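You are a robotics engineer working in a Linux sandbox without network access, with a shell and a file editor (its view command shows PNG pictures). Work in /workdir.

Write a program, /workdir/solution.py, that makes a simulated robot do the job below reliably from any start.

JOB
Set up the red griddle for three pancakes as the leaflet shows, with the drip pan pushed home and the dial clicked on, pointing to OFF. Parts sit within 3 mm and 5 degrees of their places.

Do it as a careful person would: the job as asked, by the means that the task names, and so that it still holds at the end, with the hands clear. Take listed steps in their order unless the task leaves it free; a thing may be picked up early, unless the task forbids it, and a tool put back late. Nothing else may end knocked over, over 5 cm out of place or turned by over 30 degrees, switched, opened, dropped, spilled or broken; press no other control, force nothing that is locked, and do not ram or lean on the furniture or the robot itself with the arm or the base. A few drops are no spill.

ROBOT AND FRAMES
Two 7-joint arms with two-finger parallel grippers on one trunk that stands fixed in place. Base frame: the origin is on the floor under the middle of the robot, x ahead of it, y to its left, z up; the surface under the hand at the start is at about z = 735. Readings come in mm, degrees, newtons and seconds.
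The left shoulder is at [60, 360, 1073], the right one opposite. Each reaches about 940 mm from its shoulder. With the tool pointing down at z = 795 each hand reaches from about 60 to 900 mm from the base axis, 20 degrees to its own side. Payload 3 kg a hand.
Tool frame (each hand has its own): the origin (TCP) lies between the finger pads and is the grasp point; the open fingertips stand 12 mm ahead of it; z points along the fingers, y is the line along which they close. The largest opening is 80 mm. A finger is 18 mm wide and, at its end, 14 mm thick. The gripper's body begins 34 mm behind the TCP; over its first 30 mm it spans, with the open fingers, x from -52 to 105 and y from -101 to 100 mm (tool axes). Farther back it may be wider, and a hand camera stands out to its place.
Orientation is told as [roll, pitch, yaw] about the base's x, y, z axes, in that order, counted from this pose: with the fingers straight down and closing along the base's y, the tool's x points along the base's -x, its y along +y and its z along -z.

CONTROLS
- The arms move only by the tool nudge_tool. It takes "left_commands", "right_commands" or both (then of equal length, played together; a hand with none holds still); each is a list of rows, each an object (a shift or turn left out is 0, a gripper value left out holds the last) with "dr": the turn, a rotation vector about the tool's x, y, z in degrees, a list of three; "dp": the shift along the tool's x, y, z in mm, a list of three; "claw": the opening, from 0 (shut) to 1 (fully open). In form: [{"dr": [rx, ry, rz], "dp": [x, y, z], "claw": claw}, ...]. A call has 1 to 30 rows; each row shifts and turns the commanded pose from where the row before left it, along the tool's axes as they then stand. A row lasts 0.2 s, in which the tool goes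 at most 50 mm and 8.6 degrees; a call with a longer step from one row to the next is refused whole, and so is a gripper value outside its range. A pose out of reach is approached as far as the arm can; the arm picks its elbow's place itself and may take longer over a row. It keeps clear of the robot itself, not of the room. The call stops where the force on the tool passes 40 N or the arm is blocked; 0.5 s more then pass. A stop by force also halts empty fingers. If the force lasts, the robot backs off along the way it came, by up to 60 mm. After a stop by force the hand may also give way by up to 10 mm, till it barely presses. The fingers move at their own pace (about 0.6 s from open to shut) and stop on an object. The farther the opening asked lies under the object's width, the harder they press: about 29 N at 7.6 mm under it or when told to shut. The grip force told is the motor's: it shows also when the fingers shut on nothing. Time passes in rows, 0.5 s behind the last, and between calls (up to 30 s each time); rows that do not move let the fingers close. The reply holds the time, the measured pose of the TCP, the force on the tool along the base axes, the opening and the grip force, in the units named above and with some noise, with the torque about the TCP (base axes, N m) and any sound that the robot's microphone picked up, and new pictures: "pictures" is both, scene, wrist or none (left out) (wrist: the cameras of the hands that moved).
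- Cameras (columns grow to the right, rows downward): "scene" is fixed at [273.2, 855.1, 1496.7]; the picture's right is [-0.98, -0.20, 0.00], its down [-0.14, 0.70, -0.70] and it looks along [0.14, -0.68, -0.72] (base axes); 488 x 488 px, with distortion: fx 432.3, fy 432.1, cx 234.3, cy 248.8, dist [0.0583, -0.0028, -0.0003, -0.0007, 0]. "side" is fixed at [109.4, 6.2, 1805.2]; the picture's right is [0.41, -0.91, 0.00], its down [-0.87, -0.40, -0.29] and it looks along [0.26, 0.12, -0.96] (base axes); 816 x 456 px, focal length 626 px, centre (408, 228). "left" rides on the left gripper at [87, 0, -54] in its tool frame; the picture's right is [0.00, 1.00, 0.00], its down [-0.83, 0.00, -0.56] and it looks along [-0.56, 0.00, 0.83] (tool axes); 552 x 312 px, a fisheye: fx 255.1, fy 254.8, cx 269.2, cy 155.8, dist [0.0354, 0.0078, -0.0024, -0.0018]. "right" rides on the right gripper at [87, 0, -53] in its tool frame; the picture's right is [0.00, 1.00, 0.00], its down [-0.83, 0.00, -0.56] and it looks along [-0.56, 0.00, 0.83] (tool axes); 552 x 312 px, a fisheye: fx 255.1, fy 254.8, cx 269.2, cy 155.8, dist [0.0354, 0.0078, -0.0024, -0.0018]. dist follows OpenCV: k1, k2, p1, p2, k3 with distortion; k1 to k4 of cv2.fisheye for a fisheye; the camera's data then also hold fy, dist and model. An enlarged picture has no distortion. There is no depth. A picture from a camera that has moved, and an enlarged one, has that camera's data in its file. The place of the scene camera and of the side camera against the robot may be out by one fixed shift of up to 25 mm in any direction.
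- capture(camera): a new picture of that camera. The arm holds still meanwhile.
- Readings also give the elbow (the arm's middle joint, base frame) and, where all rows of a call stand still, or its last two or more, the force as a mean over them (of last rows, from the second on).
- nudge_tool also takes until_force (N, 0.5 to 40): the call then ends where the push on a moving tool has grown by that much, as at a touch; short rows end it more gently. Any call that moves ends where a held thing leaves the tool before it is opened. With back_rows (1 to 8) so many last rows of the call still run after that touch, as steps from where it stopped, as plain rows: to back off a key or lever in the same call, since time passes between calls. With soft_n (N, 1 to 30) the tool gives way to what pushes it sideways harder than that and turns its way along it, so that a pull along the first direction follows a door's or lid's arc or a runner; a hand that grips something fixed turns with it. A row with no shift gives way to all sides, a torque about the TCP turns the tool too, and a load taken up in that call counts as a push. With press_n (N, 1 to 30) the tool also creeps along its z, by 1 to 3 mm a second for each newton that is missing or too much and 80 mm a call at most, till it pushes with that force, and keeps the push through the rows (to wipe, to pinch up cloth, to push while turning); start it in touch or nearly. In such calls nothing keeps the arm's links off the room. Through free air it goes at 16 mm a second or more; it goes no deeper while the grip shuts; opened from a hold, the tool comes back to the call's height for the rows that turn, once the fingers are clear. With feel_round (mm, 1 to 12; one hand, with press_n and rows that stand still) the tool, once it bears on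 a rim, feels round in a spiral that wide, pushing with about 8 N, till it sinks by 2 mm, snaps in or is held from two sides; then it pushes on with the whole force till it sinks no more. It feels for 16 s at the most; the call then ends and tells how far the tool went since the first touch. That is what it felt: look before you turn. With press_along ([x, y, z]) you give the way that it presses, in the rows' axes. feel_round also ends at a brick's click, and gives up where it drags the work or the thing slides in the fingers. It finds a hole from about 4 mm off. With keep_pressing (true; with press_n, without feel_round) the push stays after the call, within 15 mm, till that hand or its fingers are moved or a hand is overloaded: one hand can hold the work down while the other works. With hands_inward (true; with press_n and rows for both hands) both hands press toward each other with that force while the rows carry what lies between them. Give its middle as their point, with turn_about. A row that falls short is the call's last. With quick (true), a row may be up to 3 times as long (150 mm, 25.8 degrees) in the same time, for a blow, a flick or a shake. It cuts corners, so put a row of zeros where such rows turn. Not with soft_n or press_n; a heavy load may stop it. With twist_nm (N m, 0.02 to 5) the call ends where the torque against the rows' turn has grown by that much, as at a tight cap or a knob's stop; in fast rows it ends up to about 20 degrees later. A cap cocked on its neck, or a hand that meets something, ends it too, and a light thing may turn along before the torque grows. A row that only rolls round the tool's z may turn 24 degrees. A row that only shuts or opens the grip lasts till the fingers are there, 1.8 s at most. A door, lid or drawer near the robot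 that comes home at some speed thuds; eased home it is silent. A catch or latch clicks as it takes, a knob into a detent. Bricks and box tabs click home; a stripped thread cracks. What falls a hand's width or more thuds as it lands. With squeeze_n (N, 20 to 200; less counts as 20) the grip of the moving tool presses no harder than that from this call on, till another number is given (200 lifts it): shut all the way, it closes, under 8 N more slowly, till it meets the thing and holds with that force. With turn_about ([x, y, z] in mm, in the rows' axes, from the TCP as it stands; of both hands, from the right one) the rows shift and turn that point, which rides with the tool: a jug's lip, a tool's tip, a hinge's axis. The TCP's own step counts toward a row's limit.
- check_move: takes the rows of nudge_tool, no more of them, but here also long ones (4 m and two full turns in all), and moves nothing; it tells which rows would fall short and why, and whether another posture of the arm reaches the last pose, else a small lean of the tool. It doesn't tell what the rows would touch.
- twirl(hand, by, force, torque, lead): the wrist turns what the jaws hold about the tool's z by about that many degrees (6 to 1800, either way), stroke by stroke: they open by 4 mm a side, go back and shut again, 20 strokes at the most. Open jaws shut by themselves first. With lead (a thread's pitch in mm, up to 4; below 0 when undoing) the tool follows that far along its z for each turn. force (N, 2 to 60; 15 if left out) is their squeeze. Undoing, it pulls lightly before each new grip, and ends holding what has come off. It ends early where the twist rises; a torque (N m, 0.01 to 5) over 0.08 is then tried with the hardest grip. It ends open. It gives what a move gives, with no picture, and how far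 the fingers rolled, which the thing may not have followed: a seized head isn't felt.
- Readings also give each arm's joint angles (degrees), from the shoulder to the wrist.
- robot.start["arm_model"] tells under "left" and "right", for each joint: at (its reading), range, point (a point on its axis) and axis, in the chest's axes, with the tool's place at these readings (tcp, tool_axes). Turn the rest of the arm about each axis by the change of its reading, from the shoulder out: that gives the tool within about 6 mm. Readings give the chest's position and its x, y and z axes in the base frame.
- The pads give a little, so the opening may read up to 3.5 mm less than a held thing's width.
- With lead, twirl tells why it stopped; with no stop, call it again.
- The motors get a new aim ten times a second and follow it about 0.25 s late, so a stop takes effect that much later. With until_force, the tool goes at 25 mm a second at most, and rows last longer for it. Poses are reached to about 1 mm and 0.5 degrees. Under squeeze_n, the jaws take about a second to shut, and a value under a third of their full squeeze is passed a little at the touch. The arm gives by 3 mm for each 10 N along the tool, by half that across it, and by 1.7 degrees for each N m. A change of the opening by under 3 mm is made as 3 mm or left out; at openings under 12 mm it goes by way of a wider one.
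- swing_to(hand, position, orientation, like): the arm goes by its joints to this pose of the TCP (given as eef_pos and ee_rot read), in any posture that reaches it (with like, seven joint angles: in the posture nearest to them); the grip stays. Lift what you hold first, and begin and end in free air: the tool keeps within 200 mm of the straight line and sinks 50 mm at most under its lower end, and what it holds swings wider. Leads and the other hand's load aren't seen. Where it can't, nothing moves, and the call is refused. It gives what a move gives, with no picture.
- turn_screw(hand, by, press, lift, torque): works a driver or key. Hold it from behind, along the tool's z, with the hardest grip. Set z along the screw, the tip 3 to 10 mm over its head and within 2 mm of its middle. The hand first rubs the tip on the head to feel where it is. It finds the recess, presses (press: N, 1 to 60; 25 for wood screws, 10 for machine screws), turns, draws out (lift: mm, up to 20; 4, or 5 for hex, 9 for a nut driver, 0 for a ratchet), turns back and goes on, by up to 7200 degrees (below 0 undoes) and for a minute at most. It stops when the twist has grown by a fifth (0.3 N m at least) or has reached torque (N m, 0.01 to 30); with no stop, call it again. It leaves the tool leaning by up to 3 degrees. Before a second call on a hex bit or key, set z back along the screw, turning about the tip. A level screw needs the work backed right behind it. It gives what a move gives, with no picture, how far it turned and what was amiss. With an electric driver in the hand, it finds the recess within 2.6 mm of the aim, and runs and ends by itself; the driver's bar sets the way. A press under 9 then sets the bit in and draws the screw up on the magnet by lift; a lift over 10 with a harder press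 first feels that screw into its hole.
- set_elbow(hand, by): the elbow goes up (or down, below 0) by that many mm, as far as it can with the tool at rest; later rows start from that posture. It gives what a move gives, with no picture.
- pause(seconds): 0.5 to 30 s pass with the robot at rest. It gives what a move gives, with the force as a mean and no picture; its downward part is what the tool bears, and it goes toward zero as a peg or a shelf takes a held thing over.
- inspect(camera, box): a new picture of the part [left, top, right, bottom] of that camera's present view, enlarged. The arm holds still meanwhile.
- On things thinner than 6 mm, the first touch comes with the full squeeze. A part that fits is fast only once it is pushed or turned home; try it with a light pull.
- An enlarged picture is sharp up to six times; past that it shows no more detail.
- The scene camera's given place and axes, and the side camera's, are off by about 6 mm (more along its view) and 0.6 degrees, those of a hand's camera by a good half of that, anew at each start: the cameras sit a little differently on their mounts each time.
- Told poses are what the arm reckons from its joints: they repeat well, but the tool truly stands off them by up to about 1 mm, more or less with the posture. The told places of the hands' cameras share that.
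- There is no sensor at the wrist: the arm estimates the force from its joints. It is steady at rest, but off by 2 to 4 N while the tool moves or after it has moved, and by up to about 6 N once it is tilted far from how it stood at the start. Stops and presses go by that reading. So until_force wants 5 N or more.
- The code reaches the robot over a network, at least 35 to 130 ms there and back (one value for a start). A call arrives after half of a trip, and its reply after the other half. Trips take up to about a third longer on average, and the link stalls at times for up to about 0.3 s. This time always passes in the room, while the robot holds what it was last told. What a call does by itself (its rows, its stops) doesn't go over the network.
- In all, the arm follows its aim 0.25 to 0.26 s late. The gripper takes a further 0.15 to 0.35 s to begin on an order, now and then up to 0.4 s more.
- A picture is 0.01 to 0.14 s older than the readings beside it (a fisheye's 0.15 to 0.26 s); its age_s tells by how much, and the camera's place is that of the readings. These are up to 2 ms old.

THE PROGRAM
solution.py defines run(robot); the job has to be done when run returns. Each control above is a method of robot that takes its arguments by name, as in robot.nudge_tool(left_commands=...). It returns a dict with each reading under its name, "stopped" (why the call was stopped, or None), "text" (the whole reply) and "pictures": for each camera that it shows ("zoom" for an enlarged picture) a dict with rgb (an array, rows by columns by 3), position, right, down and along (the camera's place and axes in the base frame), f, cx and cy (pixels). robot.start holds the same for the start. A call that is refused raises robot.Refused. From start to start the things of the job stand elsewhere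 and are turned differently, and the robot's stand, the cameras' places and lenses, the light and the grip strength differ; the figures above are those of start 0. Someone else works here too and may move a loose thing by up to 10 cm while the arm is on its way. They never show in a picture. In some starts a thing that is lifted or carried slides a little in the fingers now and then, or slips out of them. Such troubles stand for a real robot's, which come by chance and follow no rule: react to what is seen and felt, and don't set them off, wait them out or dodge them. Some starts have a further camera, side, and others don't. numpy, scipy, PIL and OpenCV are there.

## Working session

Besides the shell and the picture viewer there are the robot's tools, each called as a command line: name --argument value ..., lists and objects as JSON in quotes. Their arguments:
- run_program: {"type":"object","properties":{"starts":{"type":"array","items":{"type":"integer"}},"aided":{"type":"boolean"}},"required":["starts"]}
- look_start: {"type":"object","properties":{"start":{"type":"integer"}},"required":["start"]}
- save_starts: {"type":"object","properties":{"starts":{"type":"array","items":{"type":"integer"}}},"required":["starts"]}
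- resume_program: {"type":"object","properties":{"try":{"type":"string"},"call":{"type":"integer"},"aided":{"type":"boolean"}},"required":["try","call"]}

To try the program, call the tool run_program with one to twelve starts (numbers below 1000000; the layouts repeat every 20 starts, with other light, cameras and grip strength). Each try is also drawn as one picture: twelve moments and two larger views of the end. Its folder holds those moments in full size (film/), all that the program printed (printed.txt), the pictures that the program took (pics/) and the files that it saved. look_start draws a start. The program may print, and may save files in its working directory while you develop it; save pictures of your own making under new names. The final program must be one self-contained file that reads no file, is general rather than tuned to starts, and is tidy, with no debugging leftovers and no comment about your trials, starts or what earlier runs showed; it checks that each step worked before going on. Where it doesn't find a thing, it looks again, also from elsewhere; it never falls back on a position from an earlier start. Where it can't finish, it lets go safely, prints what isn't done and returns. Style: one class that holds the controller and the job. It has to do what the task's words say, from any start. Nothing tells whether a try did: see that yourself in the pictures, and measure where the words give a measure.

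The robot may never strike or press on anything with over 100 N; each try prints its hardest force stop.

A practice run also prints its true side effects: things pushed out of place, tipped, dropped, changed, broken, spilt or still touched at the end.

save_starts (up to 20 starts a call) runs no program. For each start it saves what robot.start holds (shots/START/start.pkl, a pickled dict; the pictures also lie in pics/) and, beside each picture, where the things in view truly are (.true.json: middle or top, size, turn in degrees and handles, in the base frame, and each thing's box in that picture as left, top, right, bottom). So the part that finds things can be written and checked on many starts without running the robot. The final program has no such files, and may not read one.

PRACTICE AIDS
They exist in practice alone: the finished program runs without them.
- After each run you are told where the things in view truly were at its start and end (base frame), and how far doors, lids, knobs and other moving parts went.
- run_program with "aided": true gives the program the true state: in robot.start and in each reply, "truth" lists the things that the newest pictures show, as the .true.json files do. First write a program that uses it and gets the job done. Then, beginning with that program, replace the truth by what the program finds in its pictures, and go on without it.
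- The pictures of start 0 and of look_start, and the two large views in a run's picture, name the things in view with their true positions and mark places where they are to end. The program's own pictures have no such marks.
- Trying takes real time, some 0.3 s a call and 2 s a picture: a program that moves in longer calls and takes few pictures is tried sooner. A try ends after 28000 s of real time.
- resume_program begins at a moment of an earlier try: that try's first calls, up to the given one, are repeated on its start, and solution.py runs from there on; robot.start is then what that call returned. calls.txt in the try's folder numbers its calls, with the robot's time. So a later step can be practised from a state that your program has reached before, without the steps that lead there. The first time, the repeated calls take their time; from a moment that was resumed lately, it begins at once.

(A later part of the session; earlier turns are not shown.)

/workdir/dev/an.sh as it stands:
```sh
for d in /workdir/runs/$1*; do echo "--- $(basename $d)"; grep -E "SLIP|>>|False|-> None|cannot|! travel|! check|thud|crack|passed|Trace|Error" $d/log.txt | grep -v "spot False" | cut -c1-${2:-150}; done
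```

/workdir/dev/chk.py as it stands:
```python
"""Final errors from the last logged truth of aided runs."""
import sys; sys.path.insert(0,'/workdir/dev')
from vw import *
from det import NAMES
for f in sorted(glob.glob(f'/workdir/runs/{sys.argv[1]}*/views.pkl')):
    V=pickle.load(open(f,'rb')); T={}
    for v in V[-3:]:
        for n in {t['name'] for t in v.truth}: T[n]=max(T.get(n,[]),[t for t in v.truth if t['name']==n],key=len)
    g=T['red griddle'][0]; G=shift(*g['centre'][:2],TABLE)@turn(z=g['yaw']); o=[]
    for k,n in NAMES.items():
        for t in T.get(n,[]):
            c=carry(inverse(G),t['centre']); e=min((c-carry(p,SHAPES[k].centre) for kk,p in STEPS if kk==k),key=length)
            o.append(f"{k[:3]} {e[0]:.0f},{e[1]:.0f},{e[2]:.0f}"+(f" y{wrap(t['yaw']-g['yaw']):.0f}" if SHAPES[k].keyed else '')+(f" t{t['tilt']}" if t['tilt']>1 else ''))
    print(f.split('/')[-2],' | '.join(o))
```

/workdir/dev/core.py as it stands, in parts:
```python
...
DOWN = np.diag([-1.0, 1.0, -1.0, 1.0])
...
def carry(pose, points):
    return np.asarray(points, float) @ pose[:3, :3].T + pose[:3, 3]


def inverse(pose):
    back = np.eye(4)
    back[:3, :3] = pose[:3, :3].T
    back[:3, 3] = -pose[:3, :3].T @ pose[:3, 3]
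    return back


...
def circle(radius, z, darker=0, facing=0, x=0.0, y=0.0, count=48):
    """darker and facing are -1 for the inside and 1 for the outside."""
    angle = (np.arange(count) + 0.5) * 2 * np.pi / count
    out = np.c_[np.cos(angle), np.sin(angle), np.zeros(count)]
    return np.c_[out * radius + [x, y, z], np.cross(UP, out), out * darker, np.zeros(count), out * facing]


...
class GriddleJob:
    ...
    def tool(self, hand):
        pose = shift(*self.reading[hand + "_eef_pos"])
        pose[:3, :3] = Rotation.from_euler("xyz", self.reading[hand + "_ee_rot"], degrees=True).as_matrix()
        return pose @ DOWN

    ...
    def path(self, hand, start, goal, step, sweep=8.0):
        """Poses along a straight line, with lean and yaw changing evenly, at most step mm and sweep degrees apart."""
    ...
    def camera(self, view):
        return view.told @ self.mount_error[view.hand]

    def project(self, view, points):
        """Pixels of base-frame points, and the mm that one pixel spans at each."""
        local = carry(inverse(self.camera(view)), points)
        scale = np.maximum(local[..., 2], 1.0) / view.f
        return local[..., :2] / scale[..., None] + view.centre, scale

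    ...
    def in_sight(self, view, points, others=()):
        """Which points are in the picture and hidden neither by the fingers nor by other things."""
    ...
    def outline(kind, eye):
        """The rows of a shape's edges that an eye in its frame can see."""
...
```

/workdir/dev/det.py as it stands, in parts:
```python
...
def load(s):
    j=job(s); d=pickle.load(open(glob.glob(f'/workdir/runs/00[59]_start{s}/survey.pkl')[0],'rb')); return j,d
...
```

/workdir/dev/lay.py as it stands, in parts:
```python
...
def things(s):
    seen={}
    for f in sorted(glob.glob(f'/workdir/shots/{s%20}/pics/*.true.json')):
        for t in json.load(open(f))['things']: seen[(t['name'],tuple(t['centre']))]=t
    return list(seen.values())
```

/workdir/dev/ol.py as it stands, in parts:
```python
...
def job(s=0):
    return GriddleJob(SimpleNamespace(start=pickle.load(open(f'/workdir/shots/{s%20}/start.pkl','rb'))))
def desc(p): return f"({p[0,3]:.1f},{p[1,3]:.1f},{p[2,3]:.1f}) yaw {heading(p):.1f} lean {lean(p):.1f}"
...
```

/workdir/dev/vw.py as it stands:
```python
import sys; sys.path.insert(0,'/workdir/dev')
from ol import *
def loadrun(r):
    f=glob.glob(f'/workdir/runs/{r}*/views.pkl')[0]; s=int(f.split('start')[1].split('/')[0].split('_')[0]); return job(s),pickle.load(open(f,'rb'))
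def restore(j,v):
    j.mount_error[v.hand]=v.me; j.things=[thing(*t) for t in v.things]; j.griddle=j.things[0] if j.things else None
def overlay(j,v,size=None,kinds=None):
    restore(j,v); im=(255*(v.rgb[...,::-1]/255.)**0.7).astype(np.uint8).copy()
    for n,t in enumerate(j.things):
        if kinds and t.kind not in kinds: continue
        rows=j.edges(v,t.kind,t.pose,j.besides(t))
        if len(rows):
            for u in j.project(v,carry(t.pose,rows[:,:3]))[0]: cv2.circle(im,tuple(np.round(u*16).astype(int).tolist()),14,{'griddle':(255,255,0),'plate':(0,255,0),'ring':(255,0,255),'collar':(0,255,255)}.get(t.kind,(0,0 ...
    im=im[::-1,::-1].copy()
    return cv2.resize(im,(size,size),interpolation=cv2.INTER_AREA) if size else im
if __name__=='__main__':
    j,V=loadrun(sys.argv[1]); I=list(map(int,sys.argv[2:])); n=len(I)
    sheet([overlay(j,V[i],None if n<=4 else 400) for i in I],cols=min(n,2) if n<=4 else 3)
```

run_program --starts '[45,46,47,48,49]' --aided true

```text
start 45: the program ran to its end; ended at 488 s after 266 calls; force stops 0; side effects: none; picture: runs/024_start45/film.png
truly, at the start (base frame, mm): red griddle middle [556.0, 232.0, 765.0], turned -91.0 degrees; griddle plate middle [438.0, 656.0, 758.0], turned 21.0 degrees; pancake ring middle [398.0, 367.0, 755.0], turned -68.0 degrees; paper collar middle [388.0, -74.0, 769.0], turned -91.0 degrees; steam cover middle [382.0, -174.0, 788.0], turned -91.0 degrees; pancake ring middle [403.0, 477.0, 763.0], turned -78.0 degrees; paper collar middle [476.0, -96.0, 769.0], turned -2.0 degrees; steam cover middle [487.0, -197.0, 788.0], turned -26.0 degrees; pancake ring middle [600.0, 475.0, 763.0], turned -90.0 degrees; paper collar middle [620.0, -92.0, 769.0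], turned 88.0 degrees; steam cover middle [608.0, -186.0, 788.0], turned 10.0 degrees; drip pan middle [401.0, 51.0, 753.0], turned 2.0 degrees; heat dial middle [478.0, 23.0, 752.0], turned -124.0 degrees; beater whisk middle [735.0, -311.0, 819.0], turned -90.0 degrees; white prep board middle [495.0, 543.0, 739.0], turned -90.0 degrees; leaflet middle [812.0, 267.0, 868.0], turned -95.0 degrees
truly, at the end (base frame, mm): red griddle middle [559.0, 233.0, 765.0], turned -92.0 degrees; griddle plate middle [589.0, 231.0, 796.0], turned -92.0 degrees; pancake ring middle [586.0, 317.0, 806.0], turned -25.0 degrees; paper collar middle [583.0, 231.0, 812.0], turned -47.0 degrees; steam cover middle [583.0, 230.0, 831.0], turned -92.0 degrees; pancake ring middle [583.0, 232.0, 806.0], turned -34.0 degrees; paper collar middle [586.0, 317.0, 812.0], turned -1.0 degrees; steam cover middle [587.0, 317.0, 831.0], turned -27.0 degrees; pancake ring middle [581.0, 146.0, 806.0], turned -92.0 degrees; paper collar middle [581.0, 146.0, 812.0], turned 126.0 degrees; steam cover middle [581.0, 145.0, 831.0], turned 22.0 degrees; drip pan middle [495.0, 306.0, 755.0], turned -92.0 degrees; heat dial middle [497.0, 135.0, 792.0], turned -92.0 degrees; thumb nut middle [603.0, -722.0, 743.0], turned -90.0 degrees; brass pinion middle [603.0, -661.0, 743.0], turned -90.0 degrees; thumb nut middle [603.0, -784.0, 743.0], turned -90.0 degrees
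The griddle is set up.

start 46: the program ran to its end; ended at 541 s after 278 calls; force stops 0; side effects: none; picture: runs/024_start46/film.png
truly, at the start (base frame, mm): red griddle middle [491.0, 170.0, 765.0], turned -88.0 degrees; griddle plate middle [502.0, 569.0, 758.0], turned 178.0 degrees; pancake ring middle [325.0, 354.0, 762.0], turned 79.0 degrees; paper collar middle [358.0, -130.0, 769.0], turned -157.0 degrees; steam cover middle [316.0, -278.0, 786.0], turned 102.0 degrees; pancake ring middle [449.0, 427.0, 763.0], turned 20.0 degrees; paper collar middle [472.0, -134.0, 769.0], turned -176.0 degrees; steam cover middle [449.0, -222.0, 788.0], turned -90.0 degrees; pancake ring middle [562.0, 390.0, 763.0], turned -62.0 degrees; paper collar middle [606.0, -96.0, 769.0], turned -62.0 degrees; steam cover middle [587.0, -203.0, 788.0], turned -113.0 degrees; drip pan middle [331.0, -15.0, 754.0], turned -160.0 degrees; heat dial middle [410.0, -32.0, 752.0], turned -83.0 degrees; leaflet middle [744.0, 243.0, 868.0], turned -88.0 degrees; beater whisk middle [685.0, -361.0, 819.0], turned -90.0 degrees; white prep board middle [449.0, -136.0, 739.0], turned -90.0 degrees
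truly, at the end (base frame, mm): red griddle middle [490.0, 171.0, 765.0], turned -89.0 degrees; griddle plate middle [520.0, 172.0, 796.0], turned -89.0 degrees; pancake ring middle [514.0, 257.0, 806.0], turned 126.0 degrees; paper collar middle [514.0, 171.0, 812.0], turned 159.0 degrees; steam cover middle [517.0, 86.0, 831.0], turned 103.0 degrees; pancake ring middle [515.0, 172.0, 806.0], turned -24.0 degrees; paper collar middle [516.0, 85.0, 812.0], turned 97.0 degrees; steam cover middle [514.0, 257.0, 831.0], turned -88.0 degrees; pancake ring middle [516.0, 86.0, 806.0], turned -90.0 degrees; paper collar middle [514.0, 257.0, 812.0], turned -63.0 degrees; steam cover middle [516.0, 171.0, 831.0], turned -112.0 degrees; drip pan middle [421.0, 240.0, 756.0], turned -88.0 degrees; heat dial middle [433.0, 70.0, 792.0], turned -86.0 degrees; brass pinion middle [553.0, -711.0, 743.0], turned -90.0 degrees; pump collar middle [560.0, 764.0, 744.0], turned -90.0 degrees; brass pinion middle [553.0, -655.0, 743.0], turned -90.0 degrees
The griddle is set up.

start 47: the program ran to its end; ended at 524 s after 274 calls; force stops 0; side effects: none; picture: runs/024_start47/film.png
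truly, at the start (base frame, mm): red griddle middle [504.0, 282.0, 765.0], turned -95.0 degrees; griddle plate middle [489.0, 676.0, 758.0], turned 0.0 degrees; pancake ring middle [332.0, 475.0, 763.0], turned 113.0 degrees; paper collar middle [337.0, -29.0, 769.0], turned -90.0 degrees; steam cover middle [333.0, -129.0, 788.0], turned -90.0 degrees; pancake ring middle [448.0, 557.0, 763.0], turned -93.0 degrees; paper collar middle [445.0, -32.0, 769.0], turned -90.0 degrees; steam cover middle [445.0, -129.0, 788.0], turned -90.0 degrees; pancake ring middle [591.0, 550.0, 763.0], turned 5.0 degrees; paper collar middle [553.0, -29.0, 769.0], turned -90.0 degrees; steam cover middle [568.0, -189.0, 786.0], turned 26.0 degrees; drip pan middle [388.0, 53.0, 754.0], turned -90.0 degrees; heat dial middle [321.0, 151.0, 744.0], turned 70.0 degrees; leaflet middle [745.0, 320.0, 868.0], turned -92.0 degrees; white prep board middle [445.0, -43.0, 739.0], turned -90.0 degrees; white prep board middle [445.0, 593.0, 739.0], turned -90.0 degrees
truly, at the end (base frame, mm): red griddle middle [504.0, 282.0, 765.0], turned -95.0 degrees; griddle plate middle [535.0, 279.0, 796.0], turned -95.0 degrees; pancake ring middle [538.0, 364.0, 806.0], turned 137.0 degrees; paper collar middle [523.0, 193.0, 812.0], turned -49.0 degrees; steam cover middle [529.0, 280.0, 831.0], turned -96.0 degrees; pancake ring middle [530.0, 279.0, 806.0], turned -68.0 degrees; paper collar middle [530.0, 279.0, 812.0], turned -44.0 degrees; steam cover middle [537.0, 365.0, 831.0], turned -95.0 degrees; pancake ring middle [522.0, 193.0, 806.0], turned -1.0 degrees; paper collar middle [538.0, 364.0, 812.0], turned -93.0 degrees; steam cover middle [522.0, 193.0, 831.0], turned 67.0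 degrees; drip pan middle [444.0, 357.0, 756.0], turned -95.0 degrees; heat dial middle [437.0, 188.0, 792.0], turned -95.0 degrees; thumb nut middle [553.0, -672.0, 743.0], turned -90.0 degrees; thumb nut middle [553.0, -734.0, 743.0], turned -90.0 degrees; red drive gear middle [537.0, -825.0, 767.0], turned -90.0 degrees
The griddle is set up.

start 48: the program ran to its end; ended at 570 s after 301 calls; force stops 0; side effects: none; picture: runs/024_start48/film.png
truly, at the start (base frame, mm): red griddle middle [508.0, 224.0, 765.0], turned -90.0 degrees; griddle plate middle [445.0, 655.0, 758.0], turned -94.0 degrees; pancake ring middle [341.0, 389.0, 760.0], turned 114.0 degrees; paper collar middle [321.0, -57.0, 769.0], turned -127.0 degrees; steam cover middle [333.0, -179.0, 788.0], turned -90.0 degrees; pancake ring middle [467.0, 441.0, 763.0], turned 43.0 degrees; paper collar middle [529.0, 18.0, 769.0], turned -96.0 degrees; steam cover middle [439.0, -162.0, 788.0], turned 12.0 degrees; pancake ring middle [579.0, 517.0, 763.0], turned -12.0 degrees; paper collar middle [553.0, -79.0, 769.0], turned -90.0 degrees; steam cover middle [557.0, -179.0, 788.0], turned -90.0 degrees; drip pan middle [325.0, 109.0, 746.0], turned -34.0 degrees; heat dial middle [442.0, -8.0, 752.0], turned 174.0 degrees; beater whisk middle [685.0, -311.0, 819.0], turned -90.0 degrees; beater whisk middle [685.0, -379.0, 819.0], turned -90.0 degrees; whisk rack middle [685.0, -345.0, 800.0], turned -90.0 degrees
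truly, at the end (base frame, mm): red griddle middle [508.0, 224.0, 765.0], turned -90.0 degrees; griddle plate middle [538.0, 225.0, 796.0], turned -90.0 degrees; pancake ring middle [535.0, 311.0, 806.0], turned 158.0 degrees; paper collar middle [534.0, 311.0, 812.0], turned -127.0 degrees; steam cover middle [533.0, 138.0, 831.0], turned -90.0 degrees; pancake ring middle [533.0, 225.0, 806.0], turned 28.0 degrees; paper collar middle [533.0, 138.0, 812.0], turned -97.0 degrees; steam cover middle [533.0, 225.0, 831.0], turned 12.0 degrees; pancake ring middle [533.0, 139.0, 806.0], turned -12.0 degrees; paper collar middle [533.0, 224.0, 812.0], turned -46.0 degrees; steam cover middle [535.0, 310.0, 831.0], turned -89.0 degrees; drip pan middle [442.0, 295.0, 755.0], turned -90.0 degrees; heat dial middle [449.0, 124.0, 792.0], turned -90.0 degrees; thumb nut middle [553.0, -722.0, 743.0], turned -90.0 degrees; brass pinion middle [553.0, -661.0, 743.0], turned -90.0 degrees; thumb nut middle [553.0, -784.0, 743.0], turned -90.0 degrees
The griddle is set up.

start 49: the program ran to its end; ended at 609 s after 322 calls; force stops 1, the hardest at 40 N; side effects: none; picture: runs/024_start49/film.png
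truly, at the start (base frame, mm): red griddle middle [529.0, 163.0, 765.0], turned -90.0 degrees; griddle plate middle [430.0, 583.0, 758.0], turned -3.0 degrees; pancake ring middle [364.0, 297.0, 755.0], turned 39.0 degrees; paper collar middle [363.0, -119.0, 769.0], turned -27.0 degrees; steam cover middle [314.0, -234.0, 788.0], turned -68.0 degrees; pancake ring middle [467.0, 454.0, 763.0], turned 92.0 degrees; paper collar middle [443.0, -130.0, 769.0], turned -91.0 degrees; steam cover middle [441.0, -227.0, 788.0], turned -91.0 degrees; pancake ring middle [550.0, 425.0, 763.0], turned -90.0 degrees; paper collar middle [620.0, -124.0, 767.0], turned -23.0 degrees; steam cover middle [570.0, -239.0, 788.0], turned 44.0 degrees; drip pan middle [325.0, 51.0, 746.0], turned -157.0 degrees; heat dial middle [404.0, -49.0, 752.0], turned -102.0 degrees; beater whisk middle [685.0, -361.0, 819.0], turned -90.0 degrees; whisk rack middle [685.0, -395.0, 800.0], turned -90.0 degrees; beater whisk middle [685.0, -429.0, 819.0], turned -90.0 degrees
truly, at the end (base frame, mm): red griddle middle [578.0, 157.0, 765.0], turned -100.0 degrees; griddle plate middle [607.0, 151.0, 796.0], turned -100.0 degrees; pancake ring middle [616.0, 236.0, 806.0], turned 74.0 degrees; paper collar middle [586.0, 68.0, 812.0], turned -38.0 degrees; steam cover middle [587.0, 68.0, 831.0], turned -78.0 degrees; pancake ring middle [601.0, 152.0, 806.0], turned 52.0 degrees; paper collar middle [616.0, 236.0, 812.0], turned -101.0 degrees; steam cover middle [616.0, 236.0, 831.0], turned -100.0 degrees; pancake ring middle [587.0, 67.0, 806.0], turned -100.0 degrees; paper collar middle [601.0, 152.0, 812.0], turned 13.0 degrees; steam cover middle [602.0, 152.0, 831.0], turned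 35.0 degrees; drip pan middle [525.0, 237.0, 756.0], turned -100.0 degrees; heat dial middle [503.0, 68.0, 792.0], turned -100.0 degrees; brass pinion middle [553.0, -711.0, 743.0], turned -90.0 degrees; pump collar middle [560.0, 764.0, 744.0], turned -90.0 degrees; brass pinion middle [553.0, -655.0, 743.0], turned -90.0 degrees
The griddle is set up.
```

```bash
cd /workdir; sh dev/an.sh 024; python3 dev/chk.py 024; for s in 45 46 47 48 49; do echo "##### $s"; sed -n '/== pan/,/== dial/p' runs/024_start$s/log.txt | cut -c1-220; done
```

```text
--- 024_start45
  push -> False off [ 6.  62.   0.6] w25.9 F[-0.4  0.2  1.1] J[62, 58, 4, 76, -20, 44, 80] yaw -2 strain 0.20
  >> review call 259
--- 024_start46
  >> put_aside call 218
  >> review call 271
--- 024_start47
  >> put_aside call 239
   SLIP dial part at (308.2,-50.4,30.4) y-40.1 t[0.3 0. ]
   ! travel right miss [52.2 40.1] w0.0 F[-0.9  0.3 -1. ] J[1, 32, 36, 133, -45, 27, -61] strain 0.00
  >> look_for call 242
  >> review call 267
--- 024_start48
   confirm v46 False [0.04 0.10] d (0.0,0.0,0.0) y0.0 t[0. 0.] z7.6 lean 0.1 
  >> look_for call 114
  approach -> False
  >> put_aside call 250
   SLIP dial part at (230.9,-65.5,75.2) y-96.2 t[0.5 0.7]
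   ! travel left miss [504.9  96.2] w0.0 F[ 1.4  0.2 -0.7] J[36, 22, 8, 131, -7, 28, -46] strain 0.00
  >> look_for call 253
  >> put_aside call 266
  >> review call 294
--- 024_start49
  >> put_aside call 216
   ! call 240 t437.1 nudge_tool stopped in row 16 (left hand): the force on the tool passed its limit at 40 N (the readings are from after the stop); 
  push -> False off [6.  5.9 0.9] w25.6 F[-3.6  1.8 -2. ] J[47, 50, 16, 92, -36, 38, 85] yaw -0 strain 0.00
   base v90 False [0.19 0.32] d (0.0,0.0,0.0) y0.0 t[0. 0.] z0.0
  line_up -> None w25.6 F[-0.3  0.7 -1.5] J[48, 38, 17, 102, -34, 40, 87]
  >> put_aside call 248
  >> review call 255
   base v93 False [0.17 0.21] d (0.0,0.0,0.0) y0.0 t[0. 0.] z0.0
  check -> False off [341.7 -48.1   8.8]
  >> review call 315
024_start45 pla 1,-1,-0 y0 | rin 1,-2,-0 | rin 0,-2,-0 | rin 0,-1,-0 | col 1,-2,-0 | col 1,-2,-0 | col 0,-1,-0 | cov 2,-2,-0 | cov 1,-1,-0 | cov 1,-1,-0 | pan -1,-0,0 y0 | dia 0,-1,-0 y0
024_start46 pla -0,-1,-0 y0 | rin 0,-1,-0 | rin -1,-1,-0 | rin -1,-1,-0 | col 0,-2,-0 | col 0,-2,-0 | col 0,-1,-0 | cov -0,-0,-0 | cov 0,-1,-0 | cov 0,-0,-0 | pan -0,-1,1 y1 | dia 0,-1,-1 y3
024_start47 pla 0,0,-0 y0 | rin 1,1,-0 | rin 1,0,-0 | rin 1,-0,-0 | col 1,1,-0 | col 1,0,-0 | col 1,1,-0 | cov -0,-1,-0 | cov 0,-0,-0 | cov 1,-0,-0 | pan 1,-0,1 y0 | dia -0,-1,-0 y0
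024_start48 pla -1,-1,-0 y0 | rin -1,1,-0 | rin -1,-1,-0 | rin -1,-1,-0 | col -1,0,-0 | col 0,-1,-0 | col 0,-1,-0 | cov 0,-1,-0 | cov -1,-1,-0 | cov 0,1,-0 | pan -1,0,0 y0 | dia 0,-1,-0 y0
024_start49 pla 1,-1,-0 y0 | rin 2,-2,-0 | rin 1,-2,-0 | rin 1,-2,-0 | col 0,-3,-0 | col 2,-2,-0 | col 1,-2,-0 | cov 0,-2,-0 | cov 2,-2,-0 | cov 1,-1,-0 | pan 0,0,1 y0 | dia 1,-0,-0 y0
##### 45
== pan -70 call 207 t373.4
  plan call 207 0s right cost 3.6 at (186.9,-148.9,5.2) y92.7 t[ 0.2 -8.3] grip 1 yaw 91 lean 2 spot False
   confirm v81 True [1.23] d (-1.3,1.5,0.0) y0.4 t[0.1 0.3] z5.0 lean 8.2 
   confirm v82 True [1.09] d (0.2,0.4,0.2) y-0.0 t[ 0.1 -0.1] z5.2 lean 8.1 
  seize -> True w25.9 F[-0.9  0.4  0.2] J[20, 32, 22, 133, -31, 19, -23]
   held v83 True [0.77 0.79 0.93 0.79 1.06 0.99] d (0.4,0.1,-10.4) y0.0 t[-1.6  0.1]
   base v84 True [1.07] d (1.2,-1.0,-0.3) y-0.0 t[0. 0.] z-0.3
   ! call 220 t394.9 nudge_tool TOUCH 
  brace True left (-139.2,53.9,58.1) y134.8 t[  0.1 -45.2] w0.0 F[-6.8 -3.  26.7] J[-11, 35, -2, 114, 54, 60, -10]
     soft [-2.8  0.8  0.4] [-5.  -1.7 27. ] [array([ 3.5, 63.5,  0.3])]
   ! call 223 t404.2 nudge_tool TOUCH 
     soft [-0.9  0.5  0.8] [-2.8 -0.8 28.3] [array([ 6.3, 61.6,  0.7])]
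   ! call 224 t406.6 nudge_tool TOUCH 
  push -> False off [ 6.  62.   0.6] w25.9 F[-0.4  0.2  1.1] J[62, 58, 4, 76, -20, 44, 80] yaw -2 strain 0.20
   held v85 True [0.52 0.52 0.36 0.18 0.51 1.11] d (-0.5,-1.5,10.8) y0.2 t[1.3 0.3]
   base v86 True [1.09] d (-1.2,2.4,0.1) y-0.6 t[0. 0.] z-0.2
  brace True left (-140.4,51.2,57.8) y135.4 t[  0.6 -44.8] w0.0 F[-4.1 -0.3 29. ] J[-11, 35, -2, 113, 54, 60, -10]
     soft [-19.6  -5.1   6.4] [-2.4 -0.1 27.4] [array([ 1.4, 15.6,  0.1])]
     soft [-20.   -2.6   5.9] [-2.2 -0.2 27.6] [array([1.6, 5.5, 0.1])]
     soft [-25.2  -5.    7. ] [-2.   0.  27.3] [array([ 1.7, -1.3,  0.1])]
  push -> True off [ 1.5 -1.3  0.3] w25.9 F[-5.8  2.7  2.2] J[58, 65, 4, 63, -17, 48, 73] yaw -2 strain 0.60
   base v87 True [1.10] d (0.1,-0.1,-0.0) y-0.1 t[0. 0.] z-0.2
   confirm v88 True [0.81] d (0.9,-0.5,1.3) y-0.4 t[ 1.1 -0.1] z8.9 lean 1.2 
  check -> True off [ 0.4 -0.8  1.2]
== dial 100 call 240 t435.9
##### 46
== pan -70 call 211 t395.8
  plan call 211 0s left cost 5.8 at (180.1,-165.4,7.1) y-71.8 t[-0.1  0. ] grip 0 yaw -70 lean 0 spot (270.0,-20.0,0.0) y0.0 t[0. 0.]
   confirm v81 True [1.20 1.20 1.20] d (-0.6,-0.8,-0.2) y0.2 t[0.1 0.1] z6.6 lean 0.1 
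   confirm v82 True [1.17 1.15 1.14] d (-0.2,0.6,1.0) y0.3 t[0.8 0.2] z7.6 lean 0.9 
  seize -> True w25.4 F[1.  1.6 1.5] J[41, 23, 7, 148, -20, 8, -2]
  >> put_aside call 218
   held v83 True [1.20] d (0.1,-0.2,0.3) y0.1 t[ 0.  -0.1]
   ! call 222 t412.9 nudge_tool TOUCH 
   confirm v84 True [1.22 1.24 1.24] d (0.1,-0.4,-1.0) y0.3 t[ 0.1 -0.4] z7.2 lean 0.1 
  plan call 225 0s right cost 1.7 at (269.5,-20.1,7.4) y0.8 t[ 0.1 -0. ] grip 1 yaw 3 lean 10 spot False
   confirm v85 True [1.27 1.27 1.27] d (1.0,-0.0,-0.6) y-0.5 t[0.4 0.2] z6.6 lean 0.5 
   confirm v86 True [1.16 1.14 1.14] d (-0.4,0.3,0.7) y-0.2 t[ 0.1 -0.3] z7.3 lean 0.6 
  seize -> True w25.4 F[ 0.8 -1.8  0.1] J[20, 27, 6, 141, -64, 7, 86]
   held v87 True [1.06] d (0.1,-0.2,-0.1) y0.1 t[-0. -0.]
   base v88 True [1.10] d (0.4,-0.2,0.2) y-0.0 t[0. 0.] z-0.1
   ! call 239 t445.1 nudge_tool TOUCH 
  brace True left (-139.7,52.9,57.1) y135.3 t[ -0.2 -45.2] w0.0 F[-8.3  2.4 29.4] J[22, 29, -29, 131, 75, 62, -19]
     soft [-18.5  -5.1   2.2] [-7.   2.7 28.4] [array([ 1.3, 14. ,  0.3])]
     soft [-18.1  -4.1   0.9] [-7.   2.7 28.1] [array([1.3, 4.4, 0.4])]
     soft [-22.1  -4.6  -0.1] [-6.6  2.7 27.9] [array([ 1.3, -1.7,  0.4])]
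  push -> True off [ 1.3 -1.7  0.3] w25.4 F[-9.2  1.1 -2.8] J[42, 51, 23, 96, -43, 38, 89] yaw 2 strain 0.00
   base v89 True [1.10] d (-0.2,0.5,0.1) y-0.1 t[0. 0.] z0.0
   confirm v90 True [0.85] d (0.1,0.5,0.3) y-0.5 t[1.4 0.1] z9.2 lean 1.1 
  check -> True off [ 0.9 -1.5  1.2]
== dial 100 call 251 t471.4
##### 47
== pan -70 call 207 t377.9
  plan call 207 0s right cost 6.5 at (238.4,-95.3,7.1) y5.4 t[-0.  0.] grip 1 yaw 0 lean 10 spot False
   confirm v81 True [1.26 1.25 1.24] d (-0.4,1.0,-0.2) y-0.3 t[0.5 0.1] z6.6 lean 0.5 
   confirm v82 True [1.12 1.14 1.14] d (0.3,-0.4,0.9) y0.0 t[-0.3 -0.1] z7.5 lean 0.1 
  seize -> True w25.3 F[ 0.8 -2.9  1.5] J[50, 29, 2, 135, -42, 13, 92]
   held v83 True [0.63 0.64 0.51 0.49 1.10 1.11] d (-0.1,0.9,-0.2) y0.8 t[ 1.  -0.3]
   base v84 True [1.10] d (-0.1,0.2,0.2) y0.0 t[0. 0.] z0.0
   ! call 220 t399.4 nudge_tool TOUCH 
  brace True left (-139.9,53.6,57.0) y134.9 t[ -0.4 -45.3] w0.0 F[-7.4 -1.5 29. ] J[-11, 33, -8, 117, 51, 65, -16]
     soft [-21.4  -0.1   1.6] [-6.2 -1.4 28.2] [array([ 0.8, 18.4,  1.5])]
     soft [-21.6   1.4   0.6] [-6.2 -1.4 28.1] [array([0.7, 7.6, 1.5])]
     soft [-24.6   4.1  -0.5] [-6.  -1.6 28.1] [array([ 0.7, -1.4,  1.3])]
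  push -> True off [ 0.2 -1.6  1.1] w25.3 F[-5.8  9.4 -4. ] J[62, 76, 10, 43, -22, 61, 80] yaw -6 strain 1.02
   base v85 True [1.10] d (-0.2,-0.3,0.1) y0.2 t[0. 0.] z0.2
   confirm v86 True [0.75] d (0.1,-0.5,0.6) y0.1 t[0.5 1. ] z9.3 lean 1.2 
  check -> True off [ 0.4 -1.6  1.2]
== dial 100 call 232 t426.4
##### 48
== pan -70 call 216 t384.3
  plan call 216 0s right cost 2.1 at (116.7,-182.1,-1.7) y56.8 t[-0.  0.] grip 1 yaw 57 lean 10 spot False
   confirm v86 True [1.14 1.13 1.14] d (0.3,1.5,0.3) y-0.4 t[ 0.4 -0.5] z-1.6 lean 0.6 
   confirm v87 True [1.06 1.08 1.07] d (-0.0,-0.3,1.0) y0.3 t[-0.3  0.5] z-0.6 lean 0.1 
  seize -> True w25.5 F[ 0.6  0.8 -0.1] J[38, 33, 14, 134, -60, 7, 52]
   held v88 True [1.13] d (-0.3,-0.3,-0.4) y0.1 t[ 0.3 -0.1]
   base v89 True [1.10] d (0.5,-0.1,0.0) y0.2 t[0. 0.] z-0.1
   ! call 230 t412.6 nudge_tool TOUCH 
  brace True left (-139.9,53.7,56.8) y135.0 t[  0. -45.] w0.0 F[-8.  -2.8 28.1] J[1, 30, -15, 124, 63, 61, -17]
     soft [-16.5  -2.9   0.4] [-6.6 -2.7 27.1] [array([ 0.9, 16.5,  0.6])]
     soft [-17.2  -2.7   1.9] [-6.4 -2.8 27.1] [array([0.9, 6.3, 0.5])]
     soft [-22.2  -3.9   2.7] [-6.2 -2.7 26.8] [array([ 1.1, -0.8,  0.5])]
  push -> True off [ 1.1 -0.8  0.4] w25.5 F[-8.3  3.  -0.6] J[52, 58, 15, 78, -30, 44, 82] yaw -0 strain 0.08
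   base v90 True [1.09] d (0.2,-0.3,-0.3) y0.1 t[0. 0.] z-0.5
   confirm v91 True [0.57] d (0.2,0.6,-0.0) y-0.2 t[ 1.6 -0.1] z8.7 lean 1.2 
  check -> True off [ 1.3 -1.9  1.2]
== dial 100 call 242 t439.5
##### 49
== pan -70 call 209 t378.2
  plan call 209 1s left cost 6.9 at (112.6,-202.5,-3.3) y-66.9 t[0. 0.] grip 0 yaw -67 lean 0 spot (270.0,-20.0,0.0) y0.0 t[0. 0.]
   confirm v81 True [1.19 1.18 1.20] d (-0.7,-0.3,1.0) y-0.5 t[ 0.1 -0. ] z-2.4 lean 0.0 
   confirm v82 True [1.08 1.05 0.97] d (0.0,0.2,1.5) y-0.5 t[ 0.8 -0.3] z-0.9 lean 0.9 
  seize -> True w25.6 F[ 2.4 -0.8  0.6] J[35, 22, 4, 156, -32, 2, 4]
  >> put_aside call 216
   held v83 True [1.21] d (-0.1,-0.1,0.5) y0.0 t[-0.1  0. ]
   ! call 220 t395.3 nudge_tool TOUCH 
   confirm v84 True [1.21 1.21 1.21] d (-1.7,0.2,-0.1) y0.2 t[0.3 0.2] z7.2 lean 0.6 
  plan call 223 0s right cost 1.7 at (269.2,-19.5,7.3) y0.4 t[0.6 0.1] grip 1 yaw 1 lean 11 spot False
   confirm v85 True [1.27 1.27 1.27] d (0.5,0.1,-0.4) y0.1 t[-0.5 -0.1] z6.7 lean 0.1 
   confirm v86 True [1.12 1.16 1.15] d (0.0,-0.3,1.0) y0.0 t[ 0. -0.] z7.8 lean 0.1 
  seize -> True w25.6 F[0.3 0.4 1.3] J[27, 28, -1, 140, -47, 5, 72]
   held v87 True [0.68 0.67 0.91 0.75 1.10 1.06] d (0.0,0.6,-9.6) y0.2 t[-1.6 -0.1]
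   base v88 True [1.10] d (0.5,1.1,0.1) y0.1 t[0. 0.] z0.0
   ! call 237 t428.0 nudge_tool TOUCH 
  brace True left (-139.2,53.9,57.1) y135.2 t[  0.2 -45. ] w0.0 F[-10.   -3.1  28.2] J[8, 31, -14, 123, 68, 58, -14]
     soft [ 0.1  1.1 -0.9] [ 4.2 -4.5  6.9] [array([ 3.7, 59. ,  0.8])]
   ! call 240 t437.1 nudge_tool stopped in row 16 (left hand): the force on the tool passed its limit at 40 N (the readings are from after the stop); the commande 
     soft [-7.1  2.7 -2. ] [-1.7 -0.6  0. ] [array([6.5, 5.8, 1.1])]
  push -> False off [6.  5.9 0.9] w25.6 F[-3.6  1.8 -2. ] J[47, 50, 16, 92, -36, 38, 85] yaw -0 strain 0.00
   held v89 True [0.91 0.77 0.70 0.46 0.79 1.00] d (0.1,0.1,0.4) y-0.1 t[-0.5  0. ]
   base v90 False [0.19 0.32] d (0.0,0.0,0.0) y0.0 t[0. 0.] z0.0
  line_up -> None w25.6 F[-0.3  0.7 -1.5] J[48, 38, 17, 102, -34, 40, 87]
  >> put_aside call 248
   held v91 True [0.61 0.54 0.62 0.36 0.84 0.96] d (-1.2,-8.4,7.6) y1.2 t[-2.3  0.4]
   ! call 252 t466.8 nudge_tool TOUCH 
   confirm v92 True [0.95 1.20 1.04] d (0.2,3.8,-1.7) y-1.4 t[0. 0.] z7.8 lean 0.0 
  >> review call 255
   base v93 False [0.17 0.21] d (0.0,0.0,0.0) y0.0 t[0. 0.] z0.0
   base v97 True [1.02] d (-0.0,-0.0,-0.4) y-0.0 t[0. 0.] z0.1
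   confirm v97 True [1.18 1.17 1.17] d (0.8,-1.8,-1.0) y-0.0 t[-0.1 -0.1] z50.3 lean 0.1 cover
   confirm v97 True [1.13 1.14 1.15] d (1.0,-2.2,-0.4) y0.0 t[-0.2 -0. ] z51.0 lean 0.2 cover
   confirm v97 True [1.11 1.11 1.10] d (0.7,-1.9,-1.1) y0.0 t[-0.1 -0.1] z50.2 lean 0.1 cover
  review left ['pan', 'dial']
  check -> False off [341.7 -48.1   8.8]
  plan call 270 0s right cost 1.7 at (271.7,-18.2,7.7) y8.8 t[0. 0.] grip 1 yaw -1 lean 10 spot False
   confirm v100 True [1.27 1.27 1.27] d (0.2,2.1,-0.9) y0.3 t[ 0.3 -0.1] z7.0 lean 0.3 
   confirm v101 True [1.15 1.17 1.15] d (-0.3,-1.2,0.4) y0.1 t[-0.2  0.1] z7.4 lean 0.1 
  seize -> True w25.6 F[0.6 0.4 0.6] J[22, 28, 3, 138, -52, 7, 76]
   held v102 True [0.82 0.91 0.90 0.91 1.10 1.03] d (-0.0,-0.1,0.0) y0.1 t[-0.1 -0. ]
   base v103 True [1.10] d (0.7,0.2,-0.1) y-0.0 t[0. 0.] z-0.0
   ! call 284 t530.9 nudge_tool TOUCH 
  brace True left (-139.1,54.1,57.3) y134.8 t[ -0.1 -44.9] w0.0 F[-11.4  -1.2  27.9] J[2, 41, -7, 103, 56, 64, -7]
     soft [-15.4  -0.2   0.6] [-9.7 -1.2 26.9] [array([ 1.3, 16.1,  0.5])]
     soft [-15.5   0.4   0.1] [-9.8 -1.1 26.7] [array([0.8, 6.3, 0.4])]
     soft [-20.4  -1.2   2.3] [-10.8  -1.2  29. ] [array([ 1.2, -0.8,  0.5])]
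  push -> True off [ 1.2 -0.8  0.5] w25.6 F[-9.3  1.1  0.2] J[43, 59, 18, 77, -35, 46, 86] yaw -10 strain 0.11
   base v104 True [1.10] d (0.0,-0.0,0.3) y0.1 t[0. 0.] z0.3
   confirm v105 True [0.87] d (0.3,0.7,0.5) y-0.5 t[1.5 0.2] z9.5 lean 1.2 
  check -> True off [ 1.2 -1.7  1.3]
== dial 100 call 296 t557.7
```

```bash
cd /workdir && cat dev/vw.py; cat dev/held.py; cat dev/collect.py
```

```text
import sys; sys.path.insert(0,'/workdir/dev')
from ol import *
def loadrun(r):
    f=glob.glob(f'/workdir/runs/{r}*/views.pkl')[0]; s=int(f.split('start')[1].split('/')[0].split('_')[0]); return job(s),pickle.load(open(f,'rb'))
def restore(j,v):
    j.mount_error[v.hand]=v.me; j.things=[thing(*t) for t in v.things]; j.griddle=j.things[0] if j.things else None
def overlay(j,v,size=None,kinds=None):
    restore(j,v); im=(255*(v.rgb[...,::-1]/255.)**0.7).astype(np.uint8).copy()
    for n,t in enumerate(j.things):
        if kinds and t.kind not in kinds: continue
        rows=j.edges(v,t.kind,t.pose,j.besides(t))
        if len(rows):
            for u in j.project(v,carry(t.pose,rows[:,:3]))[0]: cv2.circle(im,tuple(np.round(u*16).astype(int).tolist()),14,{'griddle':(255,255,0),'plate':(0,255,0),'ring':(255,0,255),'collar':(0,255,255)}.get(t.kind,(0,0,255)),-1,cv2.LINE_AA,4)
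    im=im[::-1,::-1].copy()
    return cv2.resize(im,(size,size),interpolation=cv2.INTER_AREA) if size else im
if __name__=='__main__':
    j,V=loadrun(sys.argv[1]); I=list(map(int,sys.argv[2:])); n=len(I)
    sheet([overlay(j,V[i],None if n<=4 else 400) for i in I],cols=min(n,2) if n<=4 else 3)
import sys; sys.path.insert(0,'/workdir/dev')
from vw import *
kind=sys.argv[1]; D=pickle.load(open(f'/tmp/{kind}_held.pkl','rb')); j=job(0); R={}; ims=[]
show=sys.argv[2].split(',') if len(sys.argv)>2 else []
for r,i,v,n,P,T in D:
    restore(j,v); part=j.things[n]; j.held[v.hand]=part; part.in_hand=inverse(v.tool)@part.pose; M=[]; f=j.recognise
    j.recognise=lambda *a,**k: (M.append(f(*a,**k)),M[-1])[1]
    prior=part.pose; ok=j.measure_held(v.hand,v); del j.recognise; p=part.pose
    ax=turn(z=heading(v.tool@DOWN))[:3,:3]; c=SHAPES[kind].centre
    e=(carry(p,c)-T['centre'])@ax; e0=(carry(prior,c)-T['centre'])@ax; up=P[2,3]-TABLE
    key='high' if up>(75 if kind=='cover' else 45) else 'low'
    R.setdefault(key,[]).append([*e,*(rotvec(p@turn(z=-heading(p)))@ax)[:2],M[0][1],*e0])
    if length(e[:2])>1.5 and key=="high" or abs(e[2])>2 or not ok: print(r[4:],i,key,e.round(1),'prior',e0.round(1),f"lean {lean(p):.1f}/{T['tilt']}",[round(float(m[1]),2) for m in M],ok)
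    if f'{r[9:]}:{i}' in show: ims.append(draw(j,v,[(kind,p)],j.besides(part),gamma=.6))
    v.cache={}
for k,a in R.items(): a=np.array(a); print(k,len(a),'mean',np.mean(a,0),'sd',a.std(0))
if ims: sheet(ims,cols=2)
"""Collects the logged views of a kind with their true poses: collect.py kind what runs..."""
import sys; sys.path.insert(0,'/workdir/dev')
from bias import *
kind,what=sys.argv[1:3]; D=[]
runs=[f.split('/')[-2] for p in sys.argv[3:] for f in sorted(glob.glob(f'/workdir/runs/{p}*/views.pkl'))]
for r,j,V,k,w,i in cases([kind],runs):
    if w!=what: continue
    v=V[i]; restore(j,v); c=[t for t in j.things if t.kind==kind]
    part=min(c,key=lambda t:length(centre(t)[:2]-v.tool[:2,3])); P,T=truth_pose(v,kind,centre(part))
    if P is None or T['tilt']>3: continue
    D.append((r,i,v,[t is part for t in j.things].index(True),P,T))
pickle.dump(D,open(f'/tmp/{kind}_{what}.pkl','wb')); print(len(D))
```

```bash
cd /workdir && python3 dev/collect.py pan held 020 021 022 024 && python3 dev/held.py pan; python3 dev/vw.py 024_start49 87 89 102 91
```

```text
31
start45 83 high [  1.9   0.8 -12.4] prior [ 1.4  1.1 -1.9] lean 1.6/0 [0.77, 0.81, 0.93, 0.88, 0.83, 0.95] True
start49 87 high [  0.6  -0.6 -10.9] prior [-0.5 -0.6 -1.2] lean 1.7/0 [0.72, 0.67, 0.94, 0.8, 1.12, 1.05] True
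low 6 mean [ 0.13 -0.01 -0.1  -0.05 -0.01  1.19  0.17 -0.11 -0.42] sd [0.35 0.77 0.22 0.19 0.16 0.04 0.49 0.79 0.48]
high 25 mean [ 0.46  0.11 -1.39  0.06  0.04  1.04  0.55  0.03 -1.2 ] sd [0.58 0.4  3.05 0.19 0.62 0.2  0.76 0.49 2.21]
```

View /tmp/a.png

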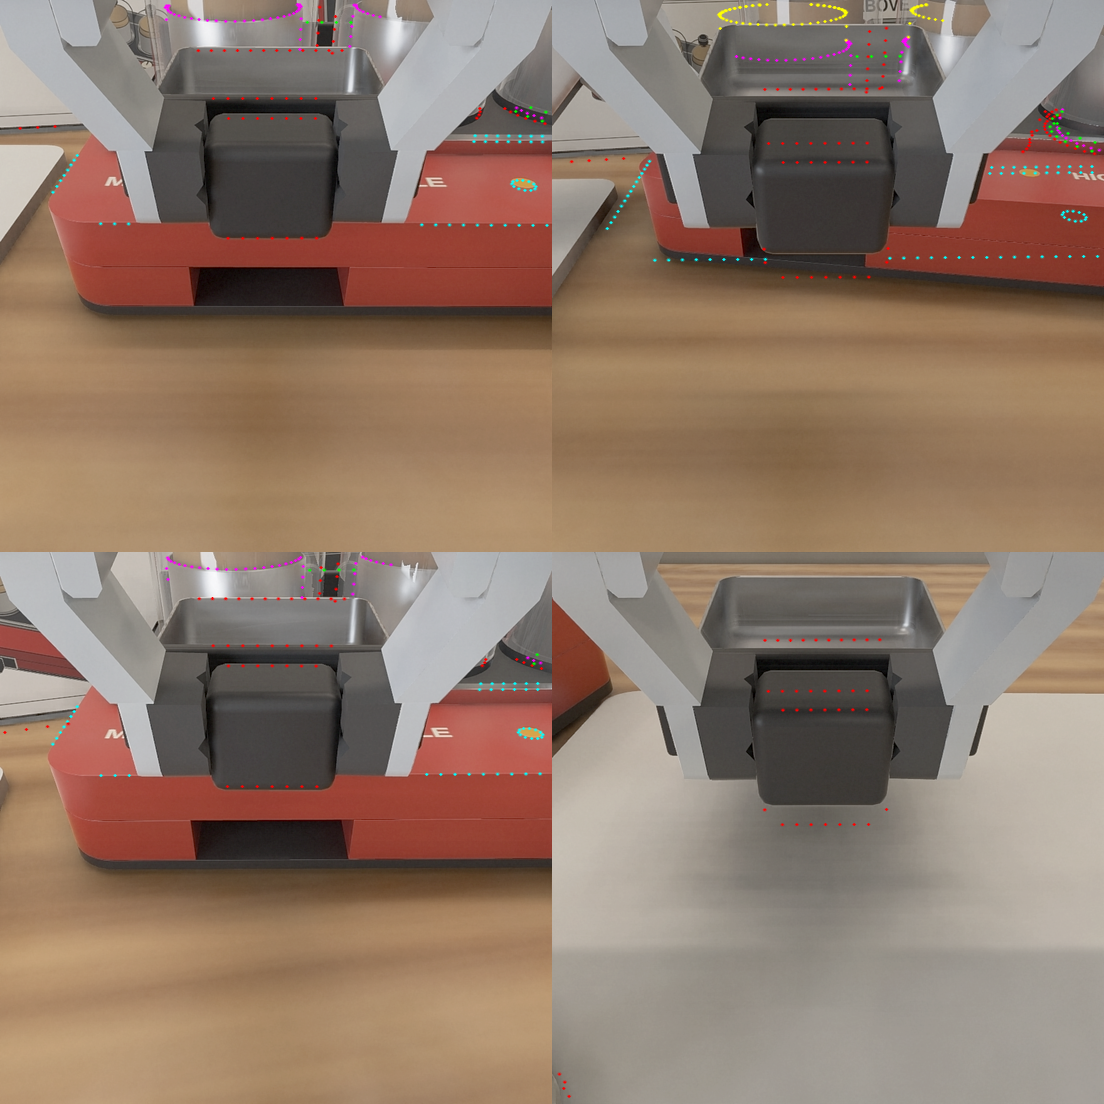

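```bash
cd /workdir && cat dev/ol.py; cat > /tmp/q.py <<'E'
import sys; sys.path.insert(0,'/workdir/dev')
from vw import *
D=pickle.load(open('/tmp/pan_held.pkl','rb')); j=job(0); ims=[]
for r,i,v,n,P,T in D:
    if (r,i) in (('024_start49',87),('024_start46',87),('024_start47',83),('024_start45',83)):
        restore(j,v); part=j.things[n]
        rows=j.outline('pan',carry(inverse(part.pose),j.camera(v)[:3,3])); pts=carry(part.pose,rows[:,:3]); s=j.in_sight(v,pts)
        im=(255*(v.rgb[...,::-1]/255.)**0.6).astype(np.uint8).copy(); K=2; im=cv2.resize(im,None,fx=K,fy=K,interpolation=cv2.INTER_CUBIC)
        for u,ok in zip(j.project(v,pts)[0],s): cv2.circle(im,tuple(np.round((u*K+.5)*16).astype(int).tolist()),24,(0,0,255) if ok else (255,0,0),-1,cv2.LINE_AA,4)
        im=im[::-1,::-1][:560,220:880]; ims.append(im.copy()); print(r,v.width,v.f,desc(inverse(v.tool@DOWN)@part.pose))
cv2.imwrite('/tmp/a.png',np.vstack([np.hstack(ims[:2]),np.hstack(ims[2:])]))
E
python3 /tmp/q.py
```

```text
import os; os.environ['OMP_NUM_THREADS']='1'; os.environ['OPENBLAS_NUM_THREADS']='1'
import sys,pickle,glob,time; sys.path.insert(0,'/workdir/dev')
import importlib,core
from core import *
np.set_printoptions(precision=2,suppress=True,linewidth=200)
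def job(s=0):
    return GriddleJob(SimpleNamespace(start=pickle.load(open(f'/workdir/shots/{s%20}/start.pkl','rb'))))
def desc(p): return f"({p[0,3]:.1f},{p[1,3]:.1f},{p[2,3]:.1f}) yaw {heading(p):.1f} lean {lean(p):.1f}"
def draw(j,view,items,others=(),size=None,gamma=0.8):
    im=(255*(view.rgb[...,::-1]/255.)**gamma).astype(np.uint8).copy()
    for n,(kind,pose) in enumerate(items):
        rows=j.edges(view,kind,pose,others)
        for u in j.project(view,carry(pose,rows[:,:3]))[0]: cv2.circle(im,tuple(np.round(u*16).astype(int).tolist()),14,[(0,255,0),(255,0,255),(0,255,255),(255,255,0)][n%4],-1,cv2.LINE_AA,4)
    im=im[::-1,::-1].copy()
    return cv2.resize(im,(size,size),interpolation=cv2.INTER_AREA) if size else im
def sheet(ims,out='/tmp/a.png',cols=3):
    ims=list(ims)
    while len(ims)%cols: ims.append(np.zeros_like(ims[0]))
    cv2.imwrite(out,np.vstack([np.hstack(ims[i:i+cols]) for i in range(0,len(ims),cols)]))
def calib(j,d,verbose=True):
    g=j.spot_griddle(d['first'])
    if verbose: print('spot',desc(g))
    for h in HANDS:
        p=j.solve_mount(h,d['cal_'+h],g); q=j.fit('griddle',p,d['cal_'+h],1,LEVEL)[1]; g=p
        if verbose: print(h,desc(p),round(q,2),j.mount_error[h][:3,3],rotvec(j.mount_error[h]))
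    return p
def oldview(name):
    p=pickle.load(open(f'/workdir/runs/003_start0/{name}.pkl','rb')); t=shift(*p['tool'][0]); t[:3,:3]=p['tool'][1]
    return SimpleNamespace(hand=p['hand'],tool=t,width=80.,told=GriddleJob.told_camera(p),f=p['f'],centre=np.array([p['cx'],p['cy']]),rgb=p['rgb'],cache={})
def parfit(j,build,par,fixed,groups,reaches=(2,1.4,1,0.7,0.5),doubt=(5,5,5,5,5,5),cam=0.3,pw=2.0):
    """groups: list of (pose, views[, others]). Fits shape parameters, poses and small per-view camera shifts."""
    keys=[k for k in par if k not in fixed]; views=[(g,v) for g,G in enumerate(groups) for v in G[1]]
    x=np.r_[[par[k] for k in keys],np.zeros(6*len(groups)+3*len(views))]; x0=x.copy(); nk=len(keys)
    def state(x):
        core.SHAPES['tmp']=build(SimpleNamespace(**dict(par,**dict(zip(keys,x)))))
        P=[displaced(G[0],x[nk+6*g:][:6],G[0][:3,3]) for g,G in enumerate(groups)]
        return [shift(*x[nk+6*len(groups)+3*i:][:3])@P[g] for i,(g,v) in enumerate(views)],P
    def allrows(v,p):
        m=core.SHAPES['tmp']; eye=carry(inverse(p),j.camera(v)[:3,3]); rows=[m.edges]
        for radius,low,high,darker in m.outlines:
            for s in(-1,1):
                a=np.arctan2(eye[1],eye[0])+s*np.arccos(min(1,radius/length(eye[:2]))); o=np.array([np.cos(a),np.sin(a),0])
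                r=line(radius*o+low*UP,radius*o+high*UP,darker*o,step=(high-low)/9.5)
                if length(eye[:2])<1.3*radius: r[:,10:]=-eye
                rows.append(r)
        return np.vstack(rows),eye
    for reach in reaches:
        M=[]
        for (g,v),p in zip(views,state(x)[0]):
            rows,eye=allrows(v,p); ok=(((eye-rows[:,:3])*rows[:,10:]).sum(1)>=0)&j.in_sight(v,carry(p,rows[:,:3]),[('tmp',p),*(groups[g][2] if len(groups[g])>2 else ())])
            M.append((ok,*j.match(v,rows[ok],p,reach)))
        def res(x):
            o=[]
            for (g,v),p,(ok,goal,n,st) in zip(views,state(x)[0],M):
                u,sc=j.project(v,carry(p,allrows(v,p)[0][ok,:3])); o.append(((u-goal)*n).sum(1)*sc*np.sqrt(st)/max(0.15,0.3*reach))
            e=x[nk:]
            return np.concatenate(o+[(x-x0)[:nk]/pw,(e[:6*len(groups)].reshape(-1,6)/doubt).ravel()*2,e[6*len(groups):]/cam*2])
        x=least_squares(res,x,loss='cauchy',max_nfev=8).x
    PV,P=state(x)
    print({k:round(float(v),2) for k,v in zip(keys,x)},[desc(p) for p in P])
    return [draw(j,v,[('tmp',p)],gamma=0.7) for (g,v),p in zip(views,PV)],PV
024_start45 25.9 496.1 (36.1,0.5,-24.2) yaw -90.1 lean 10.1
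024_start46 25.4 491.2 (36.7,0.5,-23.0) yaw -90.0 lean 9.7
024_start47 25.3 496.1 (36.8,0.3,-23.4) yaw -90.2 lean 10.1
024_start49 25.6 491.2 (36.2,-0.4,-24.4) yaw -89.9 lean 10.1
```

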